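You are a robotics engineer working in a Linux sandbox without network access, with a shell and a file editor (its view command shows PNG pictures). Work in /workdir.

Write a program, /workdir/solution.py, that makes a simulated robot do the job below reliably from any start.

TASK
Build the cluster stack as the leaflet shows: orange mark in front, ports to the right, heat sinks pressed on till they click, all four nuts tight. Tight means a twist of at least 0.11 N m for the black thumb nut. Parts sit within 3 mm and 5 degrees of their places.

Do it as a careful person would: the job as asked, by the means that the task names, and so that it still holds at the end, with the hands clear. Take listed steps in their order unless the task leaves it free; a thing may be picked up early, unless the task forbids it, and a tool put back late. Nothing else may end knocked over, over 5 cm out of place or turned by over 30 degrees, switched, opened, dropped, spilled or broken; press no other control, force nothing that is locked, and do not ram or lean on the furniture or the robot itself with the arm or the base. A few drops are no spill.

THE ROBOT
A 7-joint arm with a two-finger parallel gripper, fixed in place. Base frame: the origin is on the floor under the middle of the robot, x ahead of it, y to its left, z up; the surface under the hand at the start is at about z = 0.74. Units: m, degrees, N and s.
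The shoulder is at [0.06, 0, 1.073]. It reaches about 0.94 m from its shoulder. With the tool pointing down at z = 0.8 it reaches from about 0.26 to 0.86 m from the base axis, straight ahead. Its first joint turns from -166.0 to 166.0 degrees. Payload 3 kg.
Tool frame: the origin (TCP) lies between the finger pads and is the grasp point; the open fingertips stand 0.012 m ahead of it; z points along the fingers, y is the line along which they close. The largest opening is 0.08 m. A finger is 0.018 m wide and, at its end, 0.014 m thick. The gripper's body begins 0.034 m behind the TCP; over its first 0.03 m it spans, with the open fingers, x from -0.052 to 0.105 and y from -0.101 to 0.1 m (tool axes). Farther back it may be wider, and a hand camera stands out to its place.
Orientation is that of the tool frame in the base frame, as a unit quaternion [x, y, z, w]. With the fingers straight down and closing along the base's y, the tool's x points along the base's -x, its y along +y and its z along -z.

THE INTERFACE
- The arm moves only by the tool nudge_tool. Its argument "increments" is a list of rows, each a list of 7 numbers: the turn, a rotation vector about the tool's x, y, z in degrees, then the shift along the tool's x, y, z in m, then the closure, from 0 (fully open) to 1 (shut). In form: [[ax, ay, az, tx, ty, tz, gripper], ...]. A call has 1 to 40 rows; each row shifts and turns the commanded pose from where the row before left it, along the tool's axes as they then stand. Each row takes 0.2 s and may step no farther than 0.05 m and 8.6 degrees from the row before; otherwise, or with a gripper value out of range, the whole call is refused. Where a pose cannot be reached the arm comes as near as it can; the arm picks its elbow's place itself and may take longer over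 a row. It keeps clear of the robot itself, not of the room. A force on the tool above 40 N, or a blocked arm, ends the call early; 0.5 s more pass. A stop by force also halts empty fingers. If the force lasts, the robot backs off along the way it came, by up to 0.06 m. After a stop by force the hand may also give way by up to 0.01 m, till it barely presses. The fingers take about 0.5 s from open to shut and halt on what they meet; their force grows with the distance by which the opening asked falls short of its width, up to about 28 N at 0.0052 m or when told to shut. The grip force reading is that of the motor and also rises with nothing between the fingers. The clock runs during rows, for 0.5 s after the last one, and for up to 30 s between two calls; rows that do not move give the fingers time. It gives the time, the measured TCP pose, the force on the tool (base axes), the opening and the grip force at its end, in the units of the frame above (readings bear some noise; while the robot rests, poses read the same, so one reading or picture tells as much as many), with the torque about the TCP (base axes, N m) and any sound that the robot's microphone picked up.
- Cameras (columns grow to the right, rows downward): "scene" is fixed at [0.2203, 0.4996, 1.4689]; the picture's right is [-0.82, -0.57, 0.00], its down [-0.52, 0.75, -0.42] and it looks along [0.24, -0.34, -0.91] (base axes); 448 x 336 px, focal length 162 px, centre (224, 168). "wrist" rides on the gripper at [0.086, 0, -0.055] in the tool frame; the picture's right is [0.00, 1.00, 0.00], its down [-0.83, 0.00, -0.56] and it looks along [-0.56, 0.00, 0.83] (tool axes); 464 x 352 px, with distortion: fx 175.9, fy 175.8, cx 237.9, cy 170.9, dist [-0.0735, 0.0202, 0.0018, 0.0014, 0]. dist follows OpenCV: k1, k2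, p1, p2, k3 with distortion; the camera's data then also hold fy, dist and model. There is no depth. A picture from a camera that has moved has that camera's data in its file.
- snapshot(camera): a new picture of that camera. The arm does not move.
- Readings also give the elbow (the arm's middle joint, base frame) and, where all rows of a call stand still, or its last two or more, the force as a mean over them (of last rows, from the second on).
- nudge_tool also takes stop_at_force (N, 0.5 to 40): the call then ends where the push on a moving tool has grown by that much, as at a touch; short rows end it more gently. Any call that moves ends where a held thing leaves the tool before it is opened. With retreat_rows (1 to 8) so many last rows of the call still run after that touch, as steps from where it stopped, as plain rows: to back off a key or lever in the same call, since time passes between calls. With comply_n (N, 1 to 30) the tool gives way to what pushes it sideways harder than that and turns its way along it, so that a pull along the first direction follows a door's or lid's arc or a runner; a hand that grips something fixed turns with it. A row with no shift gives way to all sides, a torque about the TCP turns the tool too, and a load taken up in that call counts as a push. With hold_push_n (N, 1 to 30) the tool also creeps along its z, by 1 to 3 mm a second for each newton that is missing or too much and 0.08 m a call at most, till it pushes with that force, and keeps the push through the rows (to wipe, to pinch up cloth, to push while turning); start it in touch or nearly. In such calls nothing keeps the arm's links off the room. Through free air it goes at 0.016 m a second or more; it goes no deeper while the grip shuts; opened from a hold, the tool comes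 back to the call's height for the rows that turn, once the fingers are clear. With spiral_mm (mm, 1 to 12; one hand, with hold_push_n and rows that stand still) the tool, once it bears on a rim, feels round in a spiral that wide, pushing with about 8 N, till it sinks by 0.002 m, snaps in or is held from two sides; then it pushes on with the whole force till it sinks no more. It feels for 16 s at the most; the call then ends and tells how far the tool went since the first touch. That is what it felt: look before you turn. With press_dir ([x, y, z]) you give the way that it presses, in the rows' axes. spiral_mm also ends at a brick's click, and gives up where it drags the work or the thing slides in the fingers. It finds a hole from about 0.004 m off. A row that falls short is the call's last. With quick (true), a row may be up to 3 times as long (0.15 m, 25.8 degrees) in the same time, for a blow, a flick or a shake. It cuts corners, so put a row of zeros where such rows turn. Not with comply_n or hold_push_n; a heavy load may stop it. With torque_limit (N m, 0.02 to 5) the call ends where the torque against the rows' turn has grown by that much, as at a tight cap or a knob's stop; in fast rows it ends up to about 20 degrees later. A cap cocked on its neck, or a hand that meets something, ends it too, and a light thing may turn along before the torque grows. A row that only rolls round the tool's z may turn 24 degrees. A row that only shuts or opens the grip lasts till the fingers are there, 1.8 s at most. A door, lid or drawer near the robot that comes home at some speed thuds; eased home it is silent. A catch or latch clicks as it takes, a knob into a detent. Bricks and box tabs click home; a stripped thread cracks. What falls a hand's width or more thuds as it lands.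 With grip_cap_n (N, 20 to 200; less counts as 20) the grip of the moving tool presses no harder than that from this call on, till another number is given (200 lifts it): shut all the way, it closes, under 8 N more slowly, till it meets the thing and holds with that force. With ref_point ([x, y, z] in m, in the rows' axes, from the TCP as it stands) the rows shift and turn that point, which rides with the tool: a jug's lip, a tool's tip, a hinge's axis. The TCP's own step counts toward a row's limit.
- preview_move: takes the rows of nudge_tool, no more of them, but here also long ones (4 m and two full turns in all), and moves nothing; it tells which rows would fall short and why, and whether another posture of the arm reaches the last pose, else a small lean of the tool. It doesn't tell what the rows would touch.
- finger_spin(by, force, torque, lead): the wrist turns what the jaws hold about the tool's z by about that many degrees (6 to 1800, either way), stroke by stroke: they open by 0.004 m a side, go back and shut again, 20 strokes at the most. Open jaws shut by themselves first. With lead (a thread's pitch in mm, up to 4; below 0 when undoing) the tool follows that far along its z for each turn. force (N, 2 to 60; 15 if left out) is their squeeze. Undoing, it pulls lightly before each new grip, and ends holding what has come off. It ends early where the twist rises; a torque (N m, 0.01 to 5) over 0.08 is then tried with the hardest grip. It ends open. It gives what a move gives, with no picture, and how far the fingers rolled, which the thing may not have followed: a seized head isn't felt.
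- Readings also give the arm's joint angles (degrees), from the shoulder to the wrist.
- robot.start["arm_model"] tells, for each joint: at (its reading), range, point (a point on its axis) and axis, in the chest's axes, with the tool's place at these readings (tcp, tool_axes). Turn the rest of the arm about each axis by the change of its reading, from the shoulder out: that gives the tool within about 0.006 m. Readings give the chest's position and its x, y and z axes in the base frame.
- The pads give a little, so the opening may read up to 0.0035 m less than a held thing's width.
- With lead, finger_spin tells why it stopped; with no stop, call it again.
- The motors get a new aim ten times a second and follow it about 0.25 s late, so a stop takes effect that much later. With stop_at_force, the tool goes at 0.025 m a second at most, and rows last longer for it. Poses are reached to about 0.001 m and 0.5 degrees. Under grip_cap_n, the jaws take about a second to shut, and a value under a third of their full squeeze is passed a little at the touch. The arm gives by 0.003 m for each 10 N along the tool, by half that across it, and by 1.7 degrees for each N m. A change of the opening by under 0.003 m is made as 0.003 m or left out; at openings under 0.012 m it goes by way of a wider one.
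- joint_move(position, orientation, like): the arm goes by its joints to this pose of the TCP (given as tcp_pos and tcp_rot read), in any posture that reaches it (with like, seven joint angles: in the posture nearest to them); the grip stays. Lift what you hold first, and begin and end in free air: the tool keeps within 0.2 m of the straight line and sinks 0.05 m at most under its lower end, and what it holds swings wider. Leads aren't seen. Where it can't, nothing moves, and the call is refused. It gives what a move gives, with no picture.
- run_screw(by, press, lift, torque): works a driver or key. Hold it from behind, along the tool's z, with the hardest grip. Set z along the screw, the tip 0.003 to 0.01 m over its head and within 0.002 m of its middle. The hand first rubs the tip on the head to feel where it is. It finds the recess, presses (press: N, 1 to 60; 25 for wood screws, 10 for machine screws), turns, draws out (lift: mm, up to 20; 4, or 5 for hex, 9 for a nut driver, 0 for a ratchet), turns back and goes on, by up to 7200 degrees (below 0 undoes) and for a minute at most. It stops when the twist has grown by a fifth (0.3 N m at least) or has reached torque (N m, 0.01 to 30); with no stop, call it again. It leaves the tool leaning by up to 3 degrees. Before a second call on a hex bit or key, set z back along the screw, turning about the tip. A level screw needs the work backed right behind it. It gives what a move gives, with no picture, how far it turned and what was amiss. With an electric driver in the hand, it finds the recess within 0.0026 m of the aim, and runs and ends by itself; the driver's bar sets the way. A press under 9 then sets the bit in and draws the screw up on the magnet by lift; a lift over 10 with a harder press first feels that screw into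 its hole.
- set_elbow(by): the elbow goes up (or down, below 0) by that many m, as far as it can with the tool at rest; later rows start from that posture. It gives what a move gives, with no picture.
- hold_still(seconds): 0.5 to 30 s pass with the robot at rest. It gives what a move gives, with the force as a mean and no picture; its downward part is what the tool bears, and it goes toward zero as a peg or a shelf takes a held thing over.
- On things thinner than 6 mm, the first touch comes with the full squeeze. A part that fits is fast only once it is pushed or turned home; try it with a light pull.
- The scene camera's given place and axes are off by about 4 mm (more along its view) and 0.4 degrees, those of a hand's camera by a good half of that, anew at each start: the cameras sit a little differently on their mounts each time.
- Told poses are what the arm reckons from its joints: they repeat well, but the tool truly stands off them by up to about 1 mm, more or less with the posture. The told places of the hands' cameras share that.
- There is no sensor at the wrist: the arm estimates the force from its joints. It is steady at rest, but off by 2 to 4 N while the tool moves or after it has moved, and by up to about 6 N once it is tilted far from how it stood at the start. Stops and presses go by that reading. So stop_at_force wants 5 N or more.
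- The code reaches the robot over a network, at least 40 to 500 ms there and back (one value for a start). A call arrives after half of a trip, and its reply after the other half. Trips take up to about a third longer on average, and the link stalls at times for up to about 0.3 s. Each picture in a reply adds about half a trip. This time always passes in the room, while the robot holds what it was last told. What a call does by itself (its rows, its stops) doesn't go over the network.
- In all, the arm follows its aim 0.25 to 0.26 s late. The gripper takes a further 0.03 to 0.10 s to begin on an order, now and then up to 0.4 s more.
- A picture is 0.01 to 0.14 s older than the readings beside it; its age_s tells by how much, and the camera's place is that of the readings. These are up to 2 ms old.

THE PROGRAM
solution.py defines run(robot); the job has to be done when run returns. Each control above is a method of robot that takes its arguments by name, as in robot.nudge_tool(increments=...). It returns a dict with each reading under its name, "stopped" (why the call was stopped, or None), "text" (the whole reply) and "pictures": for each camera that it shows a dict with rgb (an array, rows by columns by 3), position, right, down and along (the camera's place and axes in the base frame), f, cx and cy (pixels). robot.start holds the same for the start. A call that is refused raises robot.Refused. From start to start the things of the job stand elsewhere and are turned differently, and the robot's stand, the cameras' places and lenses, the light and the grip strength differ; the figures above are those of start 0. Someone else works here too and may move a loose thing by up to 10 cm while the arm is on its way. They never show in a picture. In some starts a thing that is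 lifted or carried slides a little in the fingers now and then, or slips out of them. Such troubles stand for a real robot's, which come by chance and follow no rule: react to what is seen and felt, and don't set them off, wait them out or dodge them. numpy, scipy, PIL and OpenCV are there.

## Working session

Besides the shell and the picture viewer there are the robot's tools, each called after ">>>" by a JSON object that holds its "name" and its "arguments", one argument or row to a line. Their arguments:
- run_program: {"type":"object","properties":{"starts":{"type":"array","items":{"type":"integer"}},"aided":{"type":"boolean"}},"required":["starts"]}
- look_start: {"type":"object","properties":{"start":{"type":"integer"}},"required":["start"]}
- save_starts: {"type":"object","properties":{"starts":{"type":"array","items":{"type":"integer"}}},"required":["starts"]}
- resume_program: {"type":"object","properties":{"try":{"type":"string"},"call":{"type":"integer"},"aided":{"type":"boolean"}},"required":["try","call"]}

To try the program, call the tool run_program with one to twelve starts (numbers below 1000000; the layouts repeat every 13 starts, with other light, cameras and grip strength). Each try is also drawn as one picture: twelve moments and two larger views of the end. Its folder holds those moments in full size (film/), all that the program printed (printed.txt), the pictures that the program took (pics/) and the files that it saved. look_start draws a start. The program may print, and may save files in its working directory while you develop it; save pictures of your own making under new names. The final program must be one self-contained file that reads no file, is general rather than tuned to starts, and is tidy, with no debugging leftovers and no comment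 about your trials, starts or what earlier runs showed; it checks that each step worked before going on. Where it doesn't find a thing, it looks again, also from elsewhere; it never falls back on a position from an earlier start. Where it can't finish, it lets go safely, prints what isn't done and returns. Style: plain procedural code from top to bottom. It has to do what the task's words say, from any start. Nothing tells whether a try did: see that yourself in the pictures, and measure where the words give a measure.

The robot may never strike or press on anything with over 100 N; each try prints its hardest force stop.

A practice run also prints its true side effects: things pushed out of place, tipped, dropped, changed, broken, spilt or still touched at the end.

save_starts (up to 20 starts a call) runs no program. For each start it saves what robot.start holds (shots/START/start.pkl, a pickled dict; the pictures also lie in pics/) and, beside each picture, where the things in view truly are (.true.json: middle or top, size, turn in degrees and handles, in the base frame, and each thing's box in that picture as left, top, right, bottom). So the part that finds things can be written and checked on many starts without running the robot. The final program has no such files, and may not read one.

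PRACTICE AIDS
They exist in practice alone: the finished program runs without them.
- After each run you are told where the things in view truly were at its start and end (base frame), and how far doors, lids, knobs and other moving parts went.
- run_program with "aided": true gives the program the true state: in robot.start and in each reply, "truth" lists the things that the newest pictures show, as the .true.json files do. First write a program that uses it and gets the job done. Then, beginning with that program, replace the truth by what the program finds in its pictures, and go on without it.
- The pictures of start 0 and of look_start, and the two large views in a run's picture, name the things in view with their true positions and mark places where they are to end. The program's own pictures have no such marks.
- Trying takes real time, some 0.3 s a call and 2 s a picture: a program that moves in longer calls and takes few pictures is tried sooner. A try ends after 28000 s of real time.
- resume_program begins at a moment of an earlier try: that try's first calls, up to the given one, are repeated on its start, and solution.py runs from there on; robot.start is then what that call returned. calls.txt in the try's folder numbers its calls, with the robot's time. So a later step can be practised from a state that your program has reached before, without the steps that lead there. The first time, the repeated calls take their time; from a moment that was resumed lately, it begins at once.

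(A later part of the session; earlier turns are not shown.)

```bash
cd /workdir; cat src/a_core.py src/c_motion.py
```

```text
"""Builds the cluster stack as the leaflet shows it.

The hand's camera finds the base and maps the loose parts. Each part is then looked at closely, picked up, measured
in the fingers, lowered onto its rods or chip, and checked on its seat. A part that has been moved or dropped is
searched for and fetched again. Last, the stack is turned till its mark is in front, and each nut is tried for tight.
"""
import itertools

import cv2
import numpy as np
from scipy.spatial import cKDTree
from scipy.spatial.transform import Rotation

# Lengths are in mm and angles in degrees. A pose is a 4 x 4 matrix in the robot's base frame.

UP = np.array([0.0, 0.0, 1.0])
S = {}  # what the robot knows: its own state, the camera's calibration and the map of things


class Mishap(Exception):
    """A step did not work out."""


def need(condition, complaint):
    if not condition:
        raise Mishap(complaint)


# ---------------------------------------------------------------- geometry

def pose(at=(0, 0, 0), yaw=0.0, turn=None):
    T = np.eye(4)
    T[:3, :3] = Rotation.from_rotvec((0, 0, yaw) if turn is None else turn, degrees=True).as_matrix()
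    T[:3, 3] = at
    return T


def inv(T):
    out = np.eye(4)
    out[:3, :3] = T[:3, :3].T
    out[:3, 3] = -T[:3, :3].T @ T[:3, 3]
    return out


def carry(T, points):
    return np.asarray(points, float) @ T[:3, :3].T + T[:3, 3]


def shifted(T, by):
    return pose(by) @ T


def turn_of(T):
    return Rotation.from_matrix(T[:3, :3]).as_rotvec(degrees=True)


def yaw_of(T):
    return np.degrees(np.arctan2(T[1, 0], T[0, 0]))


def tilt_of(T):
    """How far a thing's z is from straight up."""
    return np.degrees(np.arccos(np.clip(T[2, 2], -1, 1)))


def lean_of(T):
    """How far a tool's z is from straight down, or a held part's z from straight toward the wrist."""
    return 180 - tilt_of(T)


def wrap(angle, period=360.0):
    return (angle + period / 2) % period - period / 2


def norm(v):
    return np.linalg.norm(v, axis=-1)


def unit(v):
    return v / np.maximum(norm(v), 1e-9)[..., None]


def grid(*axes):
    return np.stack(np.meshgrid(*axes, indexing="ij"), -1).reshape(-1, len(axes)).astype(float)


def nudged(T, step):
    """T shifted by step[:3] and turned about its own origin by step[3:], along the base axes."""
    out = pose(turn=step[3:]) @ T
    out[:3, 3] = T[:3, 3] + step[:3]
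    return out


# ---------------------------------------------------------------- pictures

def make_view(picture, tool, opening):
    axes = np.column_stack([picture["right"], picture["down"], picture["along"]])
    told = pose(1000 * np.asarray(picture["position"]), turn=Rotation.from_matrix(axes).as_rotvec(degrees=True))
    return {"rgb": np.float32(picture["rgb"]), "told": told, "tool": tool, "opening": opening, "held": [],
            "focal": np.array([picture["f"], picture.get("fy", picture["f"])]),
            "centre": np.array([picture["cx"], picture["cy"]]) - 0.5,
            "dist": np.asarray(picture.get("dist", np.zeros(5)), float)}


def eye(view):
    return view["told"] @ S["lens_shift"]


def project(view, points, camera=None):
    q = carry(inv(eye(view) if camera is None else camera), points)
    depth = np.maximum(q[..., 2], 1e-3)
    x, y = np.clip(q[..., 0] / depth, -3, 3), np.clip(q[..., 1] / depth, -3, 3)
    k1, k2, p1, p2, k3 = view["dist"]
    r = x * x + y * y
    radial = 1 + r * (k1 + r * (k2 + r * k3))
    u = x * radial + 2 * p1 * x * y + p2 * (r + 2 * x * x)
    v = y * radial + 2 * p2 * x * y + p1 * (r + 2 * y * y)
    return np.stack([u, v], -1) * view["focal"] + view["centre"]


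def sample(image, pixels, how=cv2.INTER_LINEAR):
    flat = np.float32(pixels).reshape(-1, 2)
    padded = np.concatenate([flat, np.zeros((1024 - len(flat) % 1024, 2), np.float32)]).reshape(-1, 1024, 2)
    values = cv2.remap(image, padded, None, how, borderMode=cv2.BORDER_REPLICATE)
    return values.reshape(-1, *image.shape[2:])[:len(flat)].reshape(pixels.shape[:-1] + image.shape[2:])


def in_picture(view, pixels, margin=3):
    rows, columns = view["rgb"].shape[:2]
    return np.all((pixels > margin) & (pixels < [columns - 1 - margin, rows - 1 - margin]), axis=-1)


def hidden(origin, points, blockers):
    """Which points lie behind a box, seen from origin. Blockers are (pose, boxes as low and high corners)."""
    out = np.zeros(len(points), bool)
    for T, boxes in blockers:
        start = carry(inv(T), points)[:, None]
        way = carry(inv(T), origin) - start
        way[np.abs(way) < 1e-9] = 1e-9
        a, b = (boxes[:, 0] + 0.1 - start) / way, (boxes[:, 1] - 0.1 - start) / way
        enter, leave = np.minimum(a, b).max(-1), np.maximum(a, b).min(-1)
        out |= ((enter < leave) & (leave > 0) & (enter < 1)).any(-1)
    return out


def box(x0, x1, y0, y1, z0, z1):
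    return [[min(x0, x1), min(y0, y1), z0], [max(x0, x1), max(y0, y1), z1]]


def finger_boxes(opening, spare=0.0):
    steps = [(0, 14, 9, -8, 12), (4, 20, 10, -18, -8), (8, 27, 11, -36, -18)]
    return np.array([box(-half - spare, half + spare, side * (opening / 2 + inner - spare),
                         side * (opening / 2 + outer + spare), z0, z1 + spare)
                     for inner, outer, half, z0, z1 in steps for side in (-1, 1)], float)


def in_the_way(view):
    """The hand and what it holds, as blockers."""
    hand = np.concatenate([finger_boxes(view["opening"], 1.5), [box(-40, 26, -105, 105, -45, -32)]])
    return [(view["tool"], hand), *view["held"]]


def in_sight(view, points, blockers=()):
    blockers = [*blockers, *in_the_way(view)]
    return in_picture(view, project(view, points)) & ~hidden(eye(view)[:3, 3], points, blockers)


# ---------------------------------------------------------------- edge fitting

def edge(points, outward, colour=(0, 0, 0), wall=0.0, weight=1.0):
    """Rows of: point, outward direction, direction along the edge, colour inside less outside, wall, weight."""
    points, outward = np.asarray(points, float), np.asarray(outward, float)
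    rest = np.tile([*unit(np.array(colour, float)), wall, weight], (len(points), 1))
    return np.hstack([points, np.broadcast_to(outward, points.shape),
                      np.broadcast_to(np.cross(UP, outward), points.shape), rest])


def ring(x, y, z, radius, count, **kind):
    angle = np.linspace(0, 2 * np.pi, count, endpoint=False)
    outward = np.column_stack([np.cos(angle), np.sin(angle), 0 * angle])
    return edge([x, y, z] + radius * outward, outward, **kind)


def rim(x, y, z, length, width, corner=1.5, pitch=3.0, **kind):
    parts = []
    for outward, reach, span in (((1, 0, 0), length, width), ((-1, 0, 0), length, width),
                                 ((0, 1, 0), width, length), ((0, -1, 0), width, length)):
        count = max(1, round((span - 2 * corner) / pitch))
        along = ((np.arange(count) + 0.5) / count - 0.5) * (span - 2 * corner)
        middle = np.array([x, y, z]) + np.array(outward) * reach / 2
        parts.append(edge(middle + along[:, None] * np.cross(UP, outward), outward, **kind))
    return np.vstack(parts)


def flanks(posts, origin):
    """The outlines of upright cylinders (x, y, radius, low, high, colour) as seen from origin."""
    parts = []
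    for x, y, radius, low, high, colour in posts:
        toward = np.array([origin[0] - x, origin[1] - y, 0.0])
        share = radius / max(norm(toward), 1e-6)
        if share > 0.3:
            continue
        for side in (-1, 1):
            outward = share * unit(toward) + side * np.sqrt(1 - share ** 2) * np.cross(UP, unit(toward))
            heights = np.linspace(low, high, max(2, round((high - low) / 2.5)))
            part = edge([x, y, 0] + radius * outward + heights[:, None] * UP, outward, colour)
            part[:, 6:9] = UP
            parts.append(part)
    return parts


def probes(view, model, T, blockers):
    """The model's edge points that this view shows well, and their normals in the picture."""
    origin = carry(inv(T), eye(view)[:3, 3])
    rows = np.vstack([model["edges"]] + flanks(model["posts"], origin))
    at, outward, along, wall = rows[:, :3], rows[:, 3:6], rows[:, 6:9], rows[:, 12]
    pixel = project(view, carry(T, at))
    tangent = unit(project(view, carry(T, at + 0.2 * along)) - pixel)
    normal = np.column_stack([tangent[:, 1], -tangent[:, 0]])
    normal *= np.sign(np.sum(normal * (project(view, carry(T, at + 0.2 * outward)) - pixel), 1))[:, None]
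    foot = np.sum(normal * (project(view, carry(T, at - wall[:, None] * UP)) - pixel), 1)
    keep = (foot < 0.5) | (foot > 3.5)
    blockers = [*blockers, (T, model["boxes"])]
    for aside in (-0.7, 0.7):
        keep &= in_sight(view, carry(T, at + aside * outward) + 0.2 * UP, blockers)
    return rows[keep], pixel[keep], normal[keep]


def find_edges(view, rows, pixel, normal, reach):
    """For each probe: how far along its normal the edge lies (px), and how clear it is (0 to 1)."""
    steps = np.arange(-reach - 1.5, reach + 1.6, 0.5)
    line = sample(view["rgb"], pixel[:, None] + steps[None, :, None] * normal[:, None], cv2.INTER_CUBIC)
    drop = (line[:, :-4] + line[:, 1:-3] - line[:, 3:-1] - line[:, 4:]) / 3
    colour = rows[:, None, 9:12]
    strength = np.where(norm(colour) > 0, np.sum(drop * colour, -1), norm(drop))
    strength /= line.mean((1, 2))[:, None] + 40
    left, middle, right = strength[:, :-2], strength[:, 1:-1], strength[:, 2:]
    peaks = np.where((middle >= left) & (middle > right), np.sqrt(np.maximum(middle, 0)), 0)
    best = np.argmax(peaks * np.exp(-(steps[3:-3] / reach) ** 2), 1)
    left, middle, right, peak = (a[np.arange(len(best)), best] for a in (left, middle, right, peaks))
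    fine = np.clip(0.25 * (left - right) / np.minimum(left - 2 * middle + right, -1e-9), -0.25, 0.25)
    return steps[3:-3][best] + fine, np.clip((peak ** 2 - 0.012) / 0.04, 0, 1)


def fit_edges(views, model, T, free, blockers=(), reaches=(4, 3, 2, 1.5), lens=False):
    """Moves T (and with lens the camera on its mount) till the model's edges lie on those in the views.

    free lists how far each of x, y, z and the three turns may be off; 0 holds it. Returns the pose and
    the share of its visible edges that the pictures confirm."""
    spread = np.array([*free, *([5, 5, 5, 0.3, 0.3, 0.3] if lens else [0] * 6)], float)
    active = np.flatnonzero(spread)
    first_pose, first_lens, x, support = T, S["lens_shift"], np.zeros(12), 0.0
    for reach in reaches:
        found = []
        for view in views:
            rows, pixel, normal = probes(view, model, T, blockers)
            if len(rows):
                offset, clear = find_edges(view, rows, pixel, normal, reach)
                found.append((view, rows[:, :3], pixel + offset[:, None] * normal, normal, clear, rows[:, 13]))
        if not found:
            return T, 0.0

        def misses(x):
            moved, shift = nudged(first_pose, x[:6]), first_lens @ pose(x[6:9], turn=x[9:])
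            return np.concatenate([np.sum(normal * (project(view, carry(moved, at), view["told"] @ shift) - seen), 1)
                                   for view, at, seen, normal, _, _ in found])

        clear, weight = (np.concatenate([entry[k] for entry in found]) for k in (4, 5))
        miss = misses(x)
        slope = np.column_stack([(misses(x + 0.01 * np.eye(12)[k]) - miss) / 0.01 for k in active])
        step, prior = np.zeros(len(active)), 1 / spread[active] ** 2
        for scale in np.geomspace(reach, max(0.35, reach / 5), 6):
            trust = clear * weight / (1 + ((miss + slope @ step) / scale) ** 2)
            step = -np.linalg.solve(slope.T @ (slope * trust[:, None]) + np.diag(prior),
                                    slope.T @ (trust * miss) + prior * x[active])
        x[active] += step
        T, S["lens_shift"] = nudged(first_pose, x[:6]), first_lens @ pose(x[6:9], turn=x[9:])
        confirmed = (clear > 0.3) & (np.abs(miss + slope @ step) < 0.8)
        support = np.sum(weight * confirmed) / max(weight.sum(), 12)
    return T, support


# ---------------------------------------------------------------- moving the arm

SHOULDER = np.array([60.0, 0.0, 1073.0])
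FINGERS_DOWN = pose(turn=(0, 180, 0))


def tool_pose(at, yaw, lean=(0, 0, 0)):
    """Fingers down with the camera looking toward yaw, then leant by a rotation vector."""
    return pose(at, turn=lean) @ pose(yaw=yaw) @ FINGERS_DOWN


def bearing(at):
    return np.degrees(np.arctan2(at[1] - SHOULDER[1], at[0] - SHOULDER[0]))


def tool_angles(T):
    """The yaw, counted within the turn that the wrist allows at this place, and the lean."""
    axis = np.cross(-UP, T[:3, 2])
    lean = unit(axis) * np.degrees(np.arctan2(norm(axis), -T[2, 2]))
    middle = bearing(T[:3, 3]) + 45
    return middle + wrap(yaw_of(pose(turn=-lean) @ T @ FINGERS_DOWN) - middle), lean


def note(reply):
    S["reply"] = reply
    S["tool"] = pose(1000 * np.array(reply["tcp_pos"]),
                     turn=Rotation.from_quat(reply["tcp_rot"]).as_rotvec(degrees=True))
    S["opening"] = 1000 * reply["width"]
    S["heard"] += str(reply.get("heard", ""))
    return reply


def rows_for(path):
    steps = [inv(a) @ b for a, b in zip([S["aim"], *path], path)]
    return [[*map(float, turn_of(step)), *map(float, step[:3, 3] / 1000), S["closure"]] for step in steps]


def follow(path, opening=None, rest=0, **options):
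    """Runs through a list of tool poses. Returns whether the arm got to the last one."""
    if opening is not None:
        S["closure"] = float(np.clip(1 - opening / 80, 0, 1))
    path = list(path) + [path[-1]] * rest
    for first in range(0, len(path), 40):
        reply = note(S["robot"].nudge_tool(increments=rows_for(path[first:first + 40]), **options))
        halted = reply["stopped"] or "out of reach" in reply["text"]
        S["aim"] = S["tool"] if halted else path[first:first + 40][-1]
        if S["held"] and S["opening"] < max(S["held"]["width"] - 5, 0.2):
            S["astray"] = give_up_hold()
            raise Mishap("it slipped out of the fingers")
        if halted:
            return False
    return True


def new_thing(kind, T, score=2.0, stray=False):
    """A stray is a part that may lie anyhow and on anything."""
    return {"kind": kind, "pose": T, "score": score, "stray": stray, "failures": 0}


def give_up_hold():
    """The part that was held, at the place where it left the hand."""
    held, S["held"] = S["held"], None
    return new_thing(held["kind"], S["tool"] @ held["grip"], stray=True)


def line(start, goal, step=40.0, turn=8.0):
    (yaw0, lean0), (yaw1, lean1) = tool_angles(start), tool_angles(goal)
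    way = goal[:3, 3] - start[:3, 3]
    count = int(np.ceil(max(1e-6, norm(way) / step, (abs(yaw1 - yaw0) + norm(lean1 - lean0)) / turn)))
    return [tool_pose(start[:3, 3] + t * way, yaw0 + t * (yaw1 - yaw0), lean0 + t * (lean1 - lean0))
            for t in np.arange(1, count + 1) / count]


def move(*goals, step=40.0, **options):
    path = [S["aim"]]
    for goal in goals:
        path += line(path[-1], goal, step)
    return follow(path[1:], **options)


def look():
    """A picture from the hand. Its camera's place is also the finest reading of the tool's pose."""
    view = make_view(S["robot"].snapshot(camera="wrist")["pictures"]["wrist"], S["tool"], S["opening"])
    S["mounts"].append(inv(S["tool"]) @ view["told"])
    mounts = np.array(S["mounts"])
    mount = pose(mounts[:, :3, 3].mean(0), turn=Rotation.from_matrix(mounts[:, :3, :3]).mean().as_rotvec(degrees=True))
    S["mount"], view["tool"] = mount, view["told"] @ inv(mount)
    S["tool"], S["view"] = view["tool"], view
    view["held"] = held_blockers(view["tool"])
    return view


def held_blockers(tool):
    held = S["held"]
    return [(tool @ held["grip"], MODELS[held["kind"]]["boxes"] + [[-3.5], [3.5]])] if held else []


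def correct(goal, within, share):
    """Returns whether the tool is at the goal. If not, it mends the aim, by way of a rise: the arm skips tiny steps."""
    miss = np.array([*(goal[:3, 3] - S["tool"][:3, 3]), *turn_of(goal @ inv(S["tool"]))])
    if norm(miss[:2]) < within and abs(miss[2]) < 0.9 and norm(miss[3:]) < 0.5:
        return True
    need(norm(miss[:3]) < 25 and norm(miss[3:]) < 18, "the arm does not get where it is sent")
    aim = nudged(S["aim"], share * miss)
    need(move(shifted(aim, 2.5 * UP), aim), "the arm was stopped")
    return False


def settle(goal, within):
    """Brings the tool exactly to a pose. Returns the picture from there."""
    for share in (1, 0.7, 0.7):
        view = look()
        if correct(goal, within, share):
            return view
    return look()


def push(way, step, enough=np.inf):
    """Moves straight on till something resists, and a little harder if more than enough is left. Returns the rest."""
    end, direction, left = S["tool"][:3, 3] + way, unit(way), norm(way)
    for force in (7, 10):
        if move(shifted(S["aim"], left * direction), step=step, stop_at_force=force):
            return 0.0
        left = max(0.0, (end - S["tool"][:3, 3]) @ direction)
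        if left <= enough:
            break
    return left


def set_fingers(opening):
    follow([S["aim"]], opening=opening)
```

```bash
cd /workdir; cat src/f_plan.py src/e_stray.py; cat devrun.py; cat lg.sh; cat dev.py
```

```text
# ---------------------------------------------------------------- planning grasps

def about_z(yaws):
    return [pose(yaw=yaw) for yaw in yaws]


# Ways to grip a part: the point that comes between the pads, how far ahead of the TCP it may lie, the turns of the
# hand, the part's width there, and what that way costs.
PORTS, ALL_ROUND = (37.5, 0, PCB + 9), about_z(range(0, 360, 10))
END_ON = [pose(turn=(90, 0, 0)), pose(turn=(-90, 0, 0))]
BOARD_GRIPS = [(PORTS, (7.5, 9, 11), about_z((90, 270)), 21, 0), (PORTS, (7.5, 9, 11), about_z((0, 180)), 30, 3),
               *(((x, 0, 0.8), (3, 7, 10), about_z((0, 180)), 58, 6) for x in (-35, -10, 15, 35)),
               *(((x, y, 0.8), (4, 8), END_ON, PCB, 12) for x, y in (*RODS, (-42, 0)))]
COVER_GRIPS = [*(((x, 0, 2), (6.5, 9, 10.9), about_z((0, 180)), 58, abs(x) / 8) for x in range(-42, 43, 14)),
               *(((x, y, 2), (4, 8), END_ON, COVER, 9) for x, y in grid((-39, -20, 0, 20, 39), (-22, 0, 22)))]
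GRIPS = {"green": BOARD_GRIPS, "blue": BOARD_GRIPS, "cover": COVER_GRIPS,
         "sink": [((0, 0, 10), (7, 9, 11, 13), about_z((0, 90, 180, 270)), 27, 0),
                  ((0, 0, 7.5), (8, 13), END_ON, 15, 9)],
         "spacer": [((0, 0, 17.5), (7.5,), ALL_ROUND, 12, 0), ((0, 0, 13), (8, 11), ALL_ROUND, 12, 2),
                    ((0, 0, 11), (8, 11), END_ON, 22, 9)],
         "nut": [((0, 0, 7), (8, 10.5, 12.5), ALL_ROUND, 18, 0), ((0, 0, 5.5), (8, 11), END_ON, 11, 9)]}
LOOKS_ALIKE = {"green": about_z([0]), "blue": about_z([0]), "cover": about_z((0, 180)),
               "sink": about_z((0, 90, 180, 270)), "spacer": ALL_ROUND, "nut": ALL_ROUND}
LET_GO_ABOVE = {"green": (0, 2, 4), "blue": (0, 2, 4), "cover": (0, 3), "sink": (2, 3, 4, 5, 6, 7),
                "spacer": (5, 8, 11), "nut": [0]}


def lay_down(kind, grip, width):
    """The tool's pose that has a held part on the table at the origin, as near to upright as the hand allows."""
    heading, lean = tool_angles(inv(grip))
    for amount in [*np.arange(min(norm(lean), 62), 0, -3), 0]:
        tool = tool_pose((0, 0, 0), heading, amount * unit(lean))
        points = carry(tool @ grip, MODELS[kind]["hull"])
        tool = shifted(tool, [*-points[:, :2].mean(0), S["table"] - points[:, 2].min()])
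        lack = 0.5 - over_table(tool, width + 9)
        if lack < 1.5:
            break
    return shifted(tool, max(lack, 0) * UP)


def grasp_choices(kind, T):
    """All ways to grip a part from above, each with its cost. A way that leaves it more nearly upright costs less."""
    rolls = (0, -7, 7, -13, 13) if kind in FLAT else [0]
    skews = (0, -12, 12) if kind == "sink" or (kind in SMALL and 30 < tilt_of(T) < 150) else [0]
    pitches = [pose(turn=(0, pitch, 0)) for pitch in range(-175, 181, 5)]
    for point, leads, turns, width, cost in GRIPS[kind]:
        at, toppled = pose(point), {}
        for (number, turn), pitch in itertools.product(enumerate(turns), range(len(pitches))):
            hand = at @ turn @ FINGERS_DOWN @ pitches[pitch]
            lean, slant, way = lean_of(T @ hand), lean_of(hand), (point, width, pitch, number * (kind in FLAT))
            if lean > 58:
                continue
            if way not in toppled:
                grip = inv(hand @ pose((0, 0, -leads[0])))
                toppled[way] = tilt_of(lay_down(kind, grip, width) @ grip) if slant > 20 else 0
            for lead, roll, skew, spare in itertools.product(leads, rolls, skews, (9, 5)):
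                yield {"part": T, "hand": T @ hand, "lead": lead, "roll": roll, "skew": skew, "spare": spare,
                       "width": width, "way": (*way, lead, roll),
                       "cost": cost + (lead - leads[0]) / 2 + (9 - spare) * 1.5 + toppled[way] / 3 + lean / 20
                       + (min(slant, 24) + 2 * abs(roll) + abs(skew)) / 8}


def make_grasp(choice):
    """Adds the tool's pose, the fingers' opening, and the part's pose in the hand once the fingers have shut."""
    hand, width, roll, skew = (choice[key] for key in ("hand", "width", "roll", "skew"))
    thin = width > 50
    back = pose((0, 0, thin * width / 2 * abs(np.sin(np.radians(roll))) - choice["lead"]))
    rolled = hand @ pose(turn=(roll, 0, 0))
    tool = nudged(rolled, np.array([0, 0, 0, 0, 0, skew])) @ back
    spread = width / np.cos(np.radians(skew)) + 18 * abs(np.tan(np.radians(skew))) + 0.15 * abs(roll)
    opening = min(spread + choice["spare"], 80)
    rise = max(0, 0.5 - over_table(tool, opening))
    x, _, z = carry(inv(shifted(tool, rise * UP)), hand[:3, 3])
    return dict(choice, tool=shifted(tool, rise * UP), opening=opening, cost=choice["cost"] + rise / 4,
                grip=inv(shifted((rolled if thin else hand) @ back, rise * UP)) @ choice["part"],
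                on_pads=abs(x) < 7 and z <= max(choice["lead"], 11) + 0.01)


def wrist_cost(tool, turn=25):
    """The wrist is best turned by turn, not at the end of its reach, and not bent outward where the arm is folded."""
    reach, bent = reach_left(tool), np.degrees(np.arcsin(tool[:3, 2] @ outward(tool[:3, 3])))
    return (abs(tool_angles(tool)[0] - bearing(tool[:3, 3]) - turn) / 90 + max(0, 20 - reach) / 5
            + max(0, bent + reach / 10 - 45) / 6)


def approach_gap(tool, opening, points):
    return min(clearance(tool @ pose((0, 0, -back)), opening, points) for back in (0, 10, 20, 32))


def placement(kind, grip, width, seat, near=None):
    """The tool's pose from which a held part is best let go onto its seat, or None. Near is a pose to keep to."""
    if lean_of(grip) > (4 if kind == "nut" else 18) or (kind == "nut" and abs(grip[0, 3]) > 1.5):
        return None
    points, best, most = hull_of(everything()), None, -99
    points = points[norm(points - S["base"]["pose"][:3, 3]) < 330]
    for turn, rise in itertools.product(LOOKS_ALIKE[kind], LET_GO_ABOVE[kind]):
        tool = shifted(S["base"]["pose"] @ seat @ turn @ inv(grip), rise * UP)
        worth = -wrist_cost(tool) - rise - (0 if near is None else 4 * (norm(turn_of(inv(near) @ tool)) > 5))
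        if reach_left(tool) > 3 and worth + 10 > most:
            gap = clearance(tool, width + 6, points)
            worth += 2 * min(gap, 2 if kind == "sink" else 5)
            if gap > 0.7 and worth > most:
                best, most = tool, worth
    return best


def plan_grasp(thing, seat=None):
    """The best clear grasp; if it can, one from which the part can go straight onto its seat."""
    kind, T = thing["kind"], thing["pose"]
    sides = [T, turned_about_middle(kind, T, (180, 0, 0))] if kind in EITHER_WAY_UP and tilt_of(T) > 30 else [T]
    points = hull_of(everything(but=thing))
    points, own = points[norm(points - T[:3, 3]) < 330], hull_of([thing])
    choices = sorted((choice for side in sides for choice in grasp_choices(kind, side)), key=lambda one: one["cost"])
    best, least, fits = None, np.inf, {}
    for grasp in map(make_grasp, choices[:30000]):
        if grasp["cost"] > least + 2:
            break
        tool, opening = grasp["tool"], grasp["opening"]
        cost = grasp["cost"] + wrist_cost(tool)
        if cost > least or not grasp["on_pads"] or reach_left(tool) < 2 or clearance(tool, opening, own) < 1:
            continue
        gap = approach_gap(tool, opening, points)
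        if gap < 1.2:
            continue
        if seat is not None and grasp["way"] not in fits:
            fits[grasp["way"]] = placement(kind, grasp["grip"], grasp["width"], seat) is not None
        cost += 2 * max(0, 5 - gap) + 7 * (not fits.get(grasp["way"], True))
        cost += 5 * sum(norm((old - tool)[:3, 3]) < 15 and norm(turn_of(inv(old) @ tool)) < 18 for old in S["misses"])
        if cost < least - 0.05 and in_reach(tool):
            best, least = dict(grasp, gap=gap), cost
    return best


def openness(thing, way, others):
    """How much room and reach a part gains if it is shifted that way."""
    shape, end = hull_of([thing]) + UP, middle_of(thing) + way
    gaps = [min(others.query(shape + share * way)[0].min(), 25) / share for share in (0.1, 0.25, 0.5, 1)]
    return sum(gaps) + 20 * on_desk(end, -20) - 2 * max(0, norm(end[:2] - SHOULDER[:2]) - 780)


def drag_choices(thing, others):
    """Ways to shift a part, each with a spot for the fingertips and how low they may go. They press on its top;
    a plate that leans on something is rather pushed along from its end."""
    shape, (x, y, z), low = hull_of([thing]), thing["pose"][:3, 2], S["table"] + 1
    aim, shares = middle_of(thing), (0, 0.4) if thing["kind"] in FLAT else [0]
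    if thing["kind"] in FLAT and abs(z) < 0.75:
        face = unit(np.array([x, y, 0]) * z)
        ways = sorted(np.cross(UP, [face, -face]), key=lambda way: -openness(thing, 80 * way, others))
        for way, rise, out in itertools.product(ways, (7, 21), (0, 6)):
            level = shape[np.abs(shape[:, 2] - shape[:, 2].min() - rise) < 6].mean(0)
            spot = level + out * face + way * (((shape - level) @ way).min() - 19)
            yield 100 * way, spot, spot[2]
        aim, shares = shape[shape[:, 2] > shape[:, 2].max() - 5].mean(0), [0]
    ways = sorted(ring(0, 0, 0, 44, 24)[:, :3], key=lambda way: -openness(thing, way, others))
    for way, share in itertools.product(ways[:6], shares):
        spot = (aim + share * way)[:2]
        yield way, np.array([*spot, shape[np.argsort(norm(shape[:, :2] - spot))[:24], 2].max()]), low


def plan_drag(thing):
    """A way that leads a part into the open, the tool's pose to begin with, and how low the fingertips may go."""
    points = hull_of(everything(but=thing))
    choices = list(drag_choices(thing, cKDTree(points)))
    points = points[norm(points - middle_of(thing)) < 330]
    for (way, spot, low), lean in itertools.product(choices, (0, 15, 30)):
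        tools = [tool_pose(spot, yaw, axis) @ pose((0, 0, -12))
                 for yaw in range(0, 360, 15) for axis in ring(0, 0, 0, lean, 8 if lean else 1)[:, :3]]
        for tool in sorted((T for T in tools if reach_left(T) > 8), key=wrist_cost):
            gaps = (approach_gap(shifted(tool, share * way), 0, points) for share in np.linspace(0, 1, 5))
            if all(gap > 1 for gap in gaps) and in_reach(tool):
                return way, tool, low
    raise Mishap("the hand can't get at it")


def on_desk(at, margin):
    """Whether a place lies within reach, and among the things that were seen standing on the desk."""
    among = S["desk"] is None or cv2.pointPolygonTest(S["desk"], (float(at[0]), float(at[1])), True) > margin
    return among and norm(at[:2] - SHOULDER[:2]) < 950


def plan_set_down(avoid):
    """The tool's pose that lays the held part down on a free spot within easy reach, turned so that the hand can
    take it again either way round."""
    held, here = S["held"], S["tool"][:3, 3]
    level = lay_down(held["kind"], held["grip"], held["width"])
    points, size = np.vstack([hull_of(everything()), avoid]), norm(MODELS[held["kind"]]["hull"][:, :2]).max()
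    size += 0.6 * tilt_of(level @ held["grip"])
    spots = grid(np.arange(-300, 900, 15), np.arange(-800, 800, 15), [0])
    spots = spots[[abs(norm(spot[:2] - SHOULDER[:2]) - 570) < 170 and on_desk(spot, 5) for spot in spots]]
    free = cKDTree(points[:, :2]).query(spots[:, :2])[0] - size
    covered = cKDTree(S["covered"]).query_ball_point(spots[:, :2], size + 8, return_length=True) * 8 / (size + 8) ** 2
    cost = (norm(spots[:, :2] - here[:2]) / 60 + np.maximum(0, 40 - free) / 3 + 12 * covered + 50 * (free < 6)
            + np.maximum(0, 200 - norm(spots[:, :2] - S["base"]["pose"][:2, 3])) / 12)
    for spot in spots[np.argsort(cost)][:80]:
        tools = [tool for tool in (pose(spot) @ turn @ level for turn in ALL_ROUND[::2]) if reach_left(tool) > 10]
        for tool in sorted(tools, key=lambda tool: wrist_cost(tool, -35) + max(0, 60 - reach_left(tool)) / 20):
            landing = gap_to(MODELS[held["kind"]]["boxes"], carry(inv(tool @ held["grip"]), points))
            if landing > 6 and approach_gap(tool, held["width"] + 9, points) > 8 and in_reach(tool):
                return tool
    raise Mishap("there is no free spot on the desk")


# ---------------------------------------------------------------- finding parts that have fallen
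# A way to lie is: the colour that shows, the part's turn, the corners of what has that colour, and a model to fit.

def slab(length, width, low, high):
    return grid((-length / 2, length / 2), (-width / 2, width / 2), (low, high))


def roller(radius, height):
    return np.vstack([ring(0, 0, z, radius, 16)[:, :3] for z in (0, height)])


def upright(kind, colour, corners):
    return colour, np.eye(4), corners, MODELS[kind]


def toppled_sink(turn, corners, edges):
    """Corners and edges are given as they then lie, round the part's origin."""
    back, edges = pose(turn=-np.array(turn)), np.vstack(edges)
    edges[:, :9] = carry(back, edges[:, :9].reshape(-1, 3, 3)).reshape(-1, 9)
    return SHINY, pose(turn=turn), carry(back, corners), dict(MODELS["sink"], edges=edges)


def sink_on_its_pins():
    return toppled_sink((180, 0, 0), slab(24, 24, 0, 0), [rim(0, 0, 0, 24.2, 24.2, 1, 2.5, colour=LIGHT)])


def sink_on_its_side():
    """It shows a comb, with its teeth toward y."""
    teeth, top = 4.86 * (np.arange(6) - 2.5), 13.5
    edges = [*(edge(grid([x + 1.47 * side], (7, 9, 11, 13), [top]), (side, 0, 0), LIGHT, weight=0.5)
               for x in teeth for side in (-1, 1)),
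             edge(grid(teeth, [SINK], [top]), (0, 1, 0), LIGHT),
             edge(grid(teeth[1:] - 2.43, [5.5], [top]), (0, 1, 0), LIGHT),
             edge(grid(np.arange(-12, 13, 2.4), [1.7], [top]), (0, -1, 0), LIGHT)]
    return toppled_sink((-90, 0, 0), slab(27, 13.3, top, top) + (0, 8.3, 0), edges)


def on_its_side(kind, colour, flank, *rims):
    """A round part lies along x. Its rims are given as height and radius; its body lies between the first two."""
    (low, radius), (high, _) = rims[:2]
    arcs = np.vstack([ring(0, 0, z, size, 24)[7:18] for z, size in rims])
    model = dict(MODELS[kind], edges=arcs, posts=[(0, 0, radius, low + 1, high - 1, flank)])
    return colour, pose(turn=(0, 90, 0)), roller(radius, high - low) + low * UP, model


def nut_on_its_head():
    """It shows the collar that is to bear on the cover."""
    edges = [ring(0, 0, 2, KNURL, 32, wall=2 - NUT), ring(0, 0, 0, 5.8, 20), ring(0, 0, 0, 2, 10, colour=DARK)]
    model = dict(MODELS["nut"], edges=np.vstack(edges), posts=[(0, 0, KNURL, 3.5, NUT - 1.5, DARK)])
    return BLACK, pose(turn=(180, 0, 0)), roller(9, NUT - 2) + 2 * UP, model


WAYS_TO_LIE = {"green": [upright("green", GREEN, slab(92, 58, 0, PCB))],
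               "blue": [upright("blue", BLUE, slab(92, 58, 0, PCB))],
               "cover": [upright("cover", ORANGE, slab(92, 58, 0, COVER))],
               "sink": [upright("sink", DOTTED, slab(27, 27, SINK, SINK)), sink_on_its_pins(), sink_on_its_side()],
               "spacer": [upright("spacer", SHINY, roller(6, SPACER)),
                          on_its_side("spacer", SHINY, (0, 0, 0), (0, 6), (SPACER, 6))],
< truncated lines 263-358 >
...: side[2, 0]), score
        T, score = sides[np.argmax(patterns)], score + max(patterns) / 5
    fitted, support = fit_edges(views, MODELS[kind], T, [2, 2, 2, 4, 4, 4], blockers)
    return (fitted, score + support) if support > 0.62 else (T, score)


def fit_small_stray(views, kind, colour, at, blockers):
    """The pose of a small part, however it lies, and how sure it is."""
    best, most = np.eye(4), 0.0
    for tip, (_, turn, corners, model) in itertools.product((0, 14), [w for w in WAYS_TO_LIE[kind] if w[0] == colour]):
        T, score = fit_outline(views, corners, at, [pose(yaw=yaw) @ turn for yaw in range(0, 180, 36)], tip)[0]
        if score < 0.2:
            continue
        free, about = [2, 2, 2, tip / 3, tip / 3, 5], carry(T, corners.mean(0))
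        if colour == DOTTED:
            T, support = fit_small_part(views, kind, T, blockers, free)
        else:
            starts = [T] if kind == "spacer" else [T, pose(about, 180) @ pose(-about) @ T]
            T, support = max((fit_edges(views, model, start, free, blockers) for start in starts), key=lambda f: f[1])
        if support > 0.62 and score + support - tip / 150 > most:
            best, most = T, score + support - tip / 150
    return best, most


def tell_nut_side(views, thing, blockers):
    """A nut that lies flat may be either way up."""
    T = turned_about_middle("nut", thing["pose"], (180, 0, 0)) if tilt_of(thing["pose"]) > 90 else thing["pose"]
    T, support = fit_edges(views, MODELS["nut"], T, [2, 2, 1.5, 0, 0, 0], blockers, (3, 2, 1.5))
    over = shifted(turned_about_middle("nut", T, (180, 0, 0)), 1.5 * UP)
    over, other = fit_edges(views, nut_on_its_head()[3], over, [2, 2, 1.5, 0, 0, 0], blockers, (3, 2, 1.5))
    if other > support - 0.1:
        return dict(thing, pose=over, stray=True)
    return dict(thing, pose=T) if thing["stray"] else thing


def rests_on(thing, others):
    """Whether a part lies on the table or on one of the other things."""
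    shape = hull_of([thing])
    gap = min((gap_to(boxes, carry(inv(T), shape - 2 * UP)) for T, boxes in blockers_of(others)), default=99)
    return abs(shape[:, 2].min() - S["table"]) < 3.5 or (gap < 5 and shape[:, 2].min() > S["table"])


def spots_of(views, kind, middle, half, heights):
    """Places, the likeliest first, where a patch of a part's size has one of its colours."""
    spots = []
    for colour, size in {way[0]: size_of(way[2]) for way in WAYS_TO_LIE[kind][::-1]}.items():
        stencil = np.vstack([paint(ring(0, 0, 0, size * share, 16), colour, weight)
                             for share, weight in ((0.15, 0.5), (0.35, 0.5), (1.2, -1))])
        spots += [(score + 0.2 * (colour == DOTTED), T[:3, 3] + height * UP, colour, size) for height in heights
                  for T, score in scan(views, stencil, middle, half, height, 4 if kind in FLAT else 2, [0], 24)]
    return [spot[1:] for spot in sorted(spots, key=lambda spot: -spot[0])]


def detect_strays(views, kind, middle, half, heights, others):
    """Parts of a kind within a square, however they lie and at any of these heights; the clearest first."""
    blockers, tried, found = blockers_of(others), [], []
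    bearers = cKDTree(hull_of([thing for thing in others if thing["kind"] != "leaflet"]))
    for at, colour, size in spots_of(views, kind, middle, half, heights):
        if len(tried) == (3 if kind in FLAT else 8):
            break
        if any(norm(at - old) < size and colour == was for old, was in tried):
            continue
        if at[2] > S["table"] + 32 and bearers.query(at)[0] > size + 12:
            continue
        points = at + 5 * grid((-1, 1), (-1, 1), (0, 1))
        near = best_views([view for view in views if in_sight(view, points, blockers).mean() > 0.6], at)
        if len(near) < 2 or is_taken(at, [one for one in others + found if kind in SMALL or one["kind"] == "leaflet"]):
            continue
        tried.append((at, colour))
        near = [silhouette(view, colour, others) for view in near]
        fit = (fit_flat_stray if kind in FLAT else fit_small_stray)(near, kind, colour, at, blockers)
        thing = new_thing(kind, *fit, stray=True)
        if thing["score"] < SURE[kind in FLAT][0] or (kind in SMALL and is_taken(middle_of(thing), others + found)):
            continue
        if thing["score"] > 1.6:
            return [thing]
        if kind in FLAT or rests_on(thing, others):
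            found.append(thing)
    return sorted(found, key=lambda thing: -thing["score"])


# ---- dev logging (not part of the final program)
import pickle,time,traceback,resource
np.set_printoptions(precision=1,suppress=True,linewidth=200)
LOG=[]; DEV={'tag':[],'truths':[],'calls':0,'t0':time.time(),'log':open('log.txt','w'),'views':open('views.pk2','wb')}
def dlog(*a): print('%4d %4.0f'%(DEV['calls'],S['reply']['t']),'  '*len(DEV['tag']),*a,file=DEV['log'],flush=True)
class Spy:
    def __init__(s,r): s.r=r; s.start=r.start; s.Refused=r.Refused
    def __getattr__(s,k):
        f=getattr(s.r,k)
        def g(**kw):
            DEV['calls']+=1; r=f(**kw)
            if k=='snapshot': DEV['truth']=r.get('truth'); DEV['truths'].append(DEV['truth'])
            elif k=='preview_move': DEV.get('pv',0)<6 and dlog('preview',r['text'][:200]); DEV['pv']=DEV.get('pv',0)+1
            elif r.get('stopped') or 'heard' in r or ('out of reach' in r['text'] and k!='set_elbow') or k=='finger_spin' or 'torque_limit' in kw:
                dlog('!',k,str(r.get('stopped'))[:70],r.get('heard',''),'REACH' if 'out of reach' in r['text'] else '','F',r['ft_force'],'w',r['width'],'at',np.array(r['tcp_pos'])*1000,r.get('fingers rolled',''),'q7',r['joint angles'][6],'Tz',S['reply']['ft_torque'][2],r['ft_torque'][2])
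            return r
        return g
_look=look
def look():
    v=_look()
    LOG.append(0); pickle.dump(dict({k:x for k,x in v.items() if k!='colours'},rgb=cv2.imencode('.jpg',np.uint8(v['rgb']),[cv2.IMWRITE_JPEG_QUALITY,98,cv2.IMWRITE_JPEG_SAMPLING_FACTOR,cv2.IMWRITE_JPEG_SAMPLING_FACTOR_444])[1],tag='/'.join(DEV['tag']),call=DEV['calls'],lens=S['lens_shift'],truth=DEV.get('truth'),state=state()),DEV['views'])
    v['n']=len(LOG)-1
    return v
def state(): return pickle.dumps({k:S.get(k) for k in('lens_shift','mount','table','desk','base','stack','loose','held','astray','gain','closure','aim')})
def sT(T): return 'None' if T is None else '%s y%.1f t%.1f'%(T[:3,3],yaw_of(T),tilt_of(T))
NAMES={'green':'green node board','blue':'blue node board','cover':'vented cover','spacer':'white spacer','sink':'clip-on heat sink','nut':'black thumb nut'}
def tru(x):
    L=[t for tr in DEV['truths'][-4:] for t in tr or [] if t['name']==NAMES.get(x['kind'])]
    if not L or not x['stray']: return ''
    t=min(L,key=lambda t:norm(np.array(t['centre'])*1000-middle_of(x))); return ' |true d%s t%s y%s'%(np.array(t['centre'])*1000-middle_of(x),t['tilt'],t['yaw'])
def show(x):
    if isinstance(x,np.ndarray) and x.shape==(4,4): return sT(x)
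    if isinstance(x,dict) and 'pose' in x: return '%s%s %s s%.2f%s'%('STRAY '*x['stray'],x['kind'],sT(x['pose']),x.get('score',0),tru(x))
    if isinstance(x,dict) and 'grip' in x: return 'grasp w%d slant%.0f lean%.0f lead%.1f r%d k%d  gap%.1f reach%.0f c%.1f'%(x['width'],lean_of(x['grip']),lean_of(x['tool']),x['lead'],x['roll'],x['skew'],x['gap'],reach_left(x['tool']),x['cost'])
    if isinstance(x,tuple): return ' '.join(map(show,x))
    if isinstance(x,(float,np.floating)): return '%.2f'%x
    if isinstance(x,list): return '[%d]'%len(x)
    return str(x)
def spy(name,before=None,after=None):
    f=globals()[name]
    def g(*a,**k):
        if before: dlog(name,'v%d'%len(LOG),before(*a))
        DEV['tag'].append(name)
        try: r=f(*a,**k)
        except Mishap as e:
            if not getattr(e,'said',0): dlog('MISHAP',e,'v%d'%len(LOG)); e.said=1
            raise
        finally: DEV['tag'].pop()
        if after: dlog(name,'->',after(r,*a))
        return r
    globals()[name]=g
R=lambda r,*a:show(r)
def mapline(*a): return ' '.join('%s(%.0f,%.0f|%.1f)'%(t['kind'][:3],*t['pose'][:2,3],t['score']) for t in S['loose'])
spy('calibrate',None,lambda r,b:'%s %s lens %s %s'%(r,show(b),S['lens_shift'][:3,3],turn_of(S['lens_shift'])))
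spy('survey',show,mapline); spy('locate',None,R); spy('gets_shut_in'); _pg=plan_grasp; spy('plan_grasp',None,R); _pg2=plan_grasp; plan_grasp=lambda *a:(_pg if 'gets_shut_in' in DEV['tag'] else _pg2)(*a); spy('take'); spy('put_aside',lambda *a:'')
spy('install',lambda k,s:'%s %s real %.0f'%(k,s[:3,3],time.time()-DEV['t0'])); spy('fit_stack',None,lambda r,v:'v%d n%d %s %.2f'%(v[-1]['n'],len(v),sT(inv(S['base']['pose'])@r[0]),r[1]))
_tg=track_grip
def track_grip(v):
    g0=S['held']['grip']; DEV['sups']=[]; _tg(v); g=S['held']['grip']; h=MODELS[S['held']['kind']]['hull']; r=norm(carry(g,h)-carry(g0,h)).max(),max(DEV['sups']+[0])
    if r[0]>.7 or r[1]<.6 or DEV['tag'][-1:]==['take']: dlog('grip v%d moved %.2f sup %.2f %s lean %.1f'%(v[-1]['n'],*r,g[:3,3],lean_of(g)))
_fe=fit_edges
def fit_edges(*a,**k):
    r=_fe(*a,**k); DEV.setdefault('sups',[]).append(r[1]); return r
spy('line_up',None,lambda r,*a:'v%d'%len(LOG)); spy('find_astray',lambda:show(S['astray']),lambda r:show(S['loose'][-1])); spy('search',show,mapline)
spy('detect_strays',None,lambda r,V,k,*a:'v%d-%d '%(V[0]['n'],V[-1]['n'])+' ; '.join(map(show,r[:3])))
_fs=fit_seated
def fit_seated(V,k,*a):
    DEV['sups']=[]; r=_fs(V,k,*a); dlog('fit_seated -> v%d %s %s %.2f'%(V[-1]['n'],k,sT(r),max(DEV['sups'][:3]))); return r
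spy('lower_onto'); spy('press',None,lambda r,m:'%s'%r); spy('press_on_top',lambda *a:''); spy('spin',None,R); spy('tighten',show); spy('turn_to_front',lambda:'')
spy('drag',show); spy('plan_drag',None,lambda r,t:'%s %s lean %.0f'%(r[0],r[1][:3,3],lean_of(r[1]))); spy('recover',lambda:''); spy('feel_grip',lambda:''); spy('make_room')
_run=run
import builtins
def print(*a,**k):
    if 'file' in k or 'Not done' in a[0] or 'built' in a[0] or 'Error' in a[0]: builtins.print(*a,**k)
    else: dlog('PRINT',*a)
def run(robot):
    try: _run(Spy(robot))
    except Exception: DEV['log'].write(traceback.format_exc()); print(traceback.format_exc()[-600:])
    finally:
        DEV['views'].close(); dlog('end real %.0f cpu %.0f mem %d'%(time.time()-DEV['t0'],time.process_time(),resource.getrusage(0).ru_maxrss/1e3))
#!/bin/sh
# lg.sh run start from to  (call numbers), compact
awk -v a=${3:-0} -v b=${4:-99999} '$1>=a && $1<=b' runs/$1_start$2/log.txt | sed 's/the force on the tool changed by as much as was aske/force/; s/nudge_tool stopped in//; s/  */ /g' | cut -c1-${W:-170}
import pickle,glob,mont,time
exec(''.join(open(f).read() for f in sorted(glob.glob('/workdir/src/[a-y]_*.py'))))
np.set_printoptions(precision=2,suppress=True,linewidth=200)
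def oldview(p):
    t=p['tcp']; T=np.eye(4); T[:3,:3]=Rotation.from_quat(t['tcp_rot']).as_matrix(); T[:3,3]=1000*np.array(t['tcp_pos'])
    v=make_view(p,T,t['width']*1000); v['truth']=p.get('truth'); v['tag']=p.get('tag'); return v
def draw(view,items,s=3,blockers=(),crop=None):
    im=cv2.resize(np.uint8(255*(view['rgb'][:,:,::-1]/255)**0.8),None,fx=s,fy=s,interpolation=cv2.INTER_CUBIC)
    allp=[]
    for model,T in items:
        rows,px,n=probes(view,model,T,blockers)
        if not len(rows): continue
        off,cl=find_edges(view,rows,px,n,2); allp.append(px)
        for p,o,c in zip(px,off,cl):
            cv2.circle(im,tuple(np.int32(((p+.5)*s-.5)*16)),20,(0,255,255) if c>.3 and abs(o)<.8 else (0,0,255),-1,cv2.LINE_AA,4)
    if crop and allp:
        c=np.vstack(allp); c=((c.min(0)+c.max(0))/2+.5)*s
        im=cv2.getRectSubPix(im,(crop,crop),(float(round(c[0]))-.5,float(round(c[1]))-.5))
    return im
def lensinfo(): return np.r_[S['lens_shift'][:3,3],turn_of(S['lens_shift'])]
def load(run):
    d=glob.glob('/workdir/runs/%03d_*'%run)[0] if isinstance(run,int) else run
    V=pickle.load(open(d+'/views.pkl','rb'))
    for v in V: v['rgb']=np.float32(v['rgb'] if v['rgb'].ndim==3 else cv2.imdecode(v['rgb'],1)); v.setdefault('held',[])
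    S['lens_shift']=V[-1]['lens']; return V
def resid(views,model,T,blockers=()):
    o=[];c=[]
    for v in views:
        rows,px,n=probes(v,model,T,blockers)
        if len(rows): a,b=find_edges(v,rows,px,n,1.5); o.append(a); c.append(b*rows[:,13])
    o=np.concatenate(o);c=np.concatenate(c); return np.sqrt(np.sum(c*np.minimum(o*o,.5))/c.sum()),np.sum(c*o)/c.sum()
def ortho(v,T,z,w,h,s=8):
    g=grid(np.arange(h/2,-h/2,-1/s),np.arange(-w/2,w/2,1/s))[:,::-1]
    px=project(v,carry(T,np.c_[g,np.full(len(g),z)]))
    im=sample(v['rgb'],px,cv2.INTER_CUBIC).reshape(int(h*s),int(w*s),3)
    return np.uint8(255*(np.clip(im[:,:,::-1],0,255)/255)**.8).copy()
def survey_data(L):
    d=glob.glob('/workdir/runs/02[12]_start%d'%(13+L))[0]; V=load(d); tr,B=pickle.load(open(d+'/truth.pkl','rb')); return V,tr,B
def bgr(v): return np.uint8(v['rgb'][:,:,::-1])
NAMES={'base':'cluster base','green':'green node board','blue':'blue node board','cover':'vented cover','spacer':'white spacer','sink':'clip-on heat sink','nut':'black thumb nut'}
def truths(L):
    import maps
    V,tr,B=survey_data(L); out=[]
    for t in tr+maps.things(L):
        if not any(u['name']==t['name'] and norm(np.array(u['centre'])-t['centre'])<.006 for u in out): out.append(t)
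    return out
def tposes(tr,kind):
    return [pose([t['centre'][0]*1000,t['centre'][1]*1000,t['foot_top_z'][0]*1000],t['yaw']) for t in tr if t['name']==NAMES.get(kind,kind)]
def mosaic(V,mid,half,z,cell):
    st=np.arange(half,-half,-cell); g=grid(mid[0]+st,mid[1]+st,[z]); A=0;W=1e-9
    for v in V:
        px=project(v,g); w=(worth(v,g)*sample(colours(v),px)[:,-1]/255.*((g-eye(v)[:3,3])@eye(v)[:3,2]>20))[:,None]**2
        A=A+sample(v['rgb'],px)*w; W=W+w
    return np.uint8((A/W).reshape(len(st),len(st),3)[:,:,::-1]).copy()
def drawmap(V,things,mid,half=450,cell=2,z=750):
    im=mosaic(V,mid,half,z,cell)
    for t in things:
        h=carry(t['pose'],MODELS[t['kind']]['hull']); h=h[h[:,2]<790]
        c=cv2.convexHull(np.int32(np.c_[mid[1]+half-h[:,1],mid[0]+half-h[:,0]]/cell)); cv2.polylines(im,[c],True,(255,0,255),1)
    return im

class Run:
    def __init__(s,n,start=None):
        s.d=sorted(glob.glob('/workdir/runs/%03d_start%s'%(n,'*' if start is None else start)))[0]; s.V=[]
        if glob.glob(s.d+'/views.pkl'): s.V=pickle.load(open(s.d+'/views.pkl','rb')); return
        f=open(s.d+'/views.pk2','rb')
        try:
            while 1: s.V.append(pickle.load(f))
        except Exception: pass
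    def __getitem__(s,i):
        if isinstance(i,slice): return [s[k] for k in range(*i.indices(len(s.V)))]
        v=dict(s.V[i]); v['rgb']=np.float32(cv2.imdecode(v['rgb'],1)); v['n']=i; return v
    def state(s,i):
        S.update(pickle.loads(s.V[i]['state']))
        for t in S['loose']: t.setdefault('stray',False)
    def show(s,idx,cols=4,scale=1,out='v/a.png'): mont.mont([bgr(s[i]) for i in idx],out,cols,scale)
```

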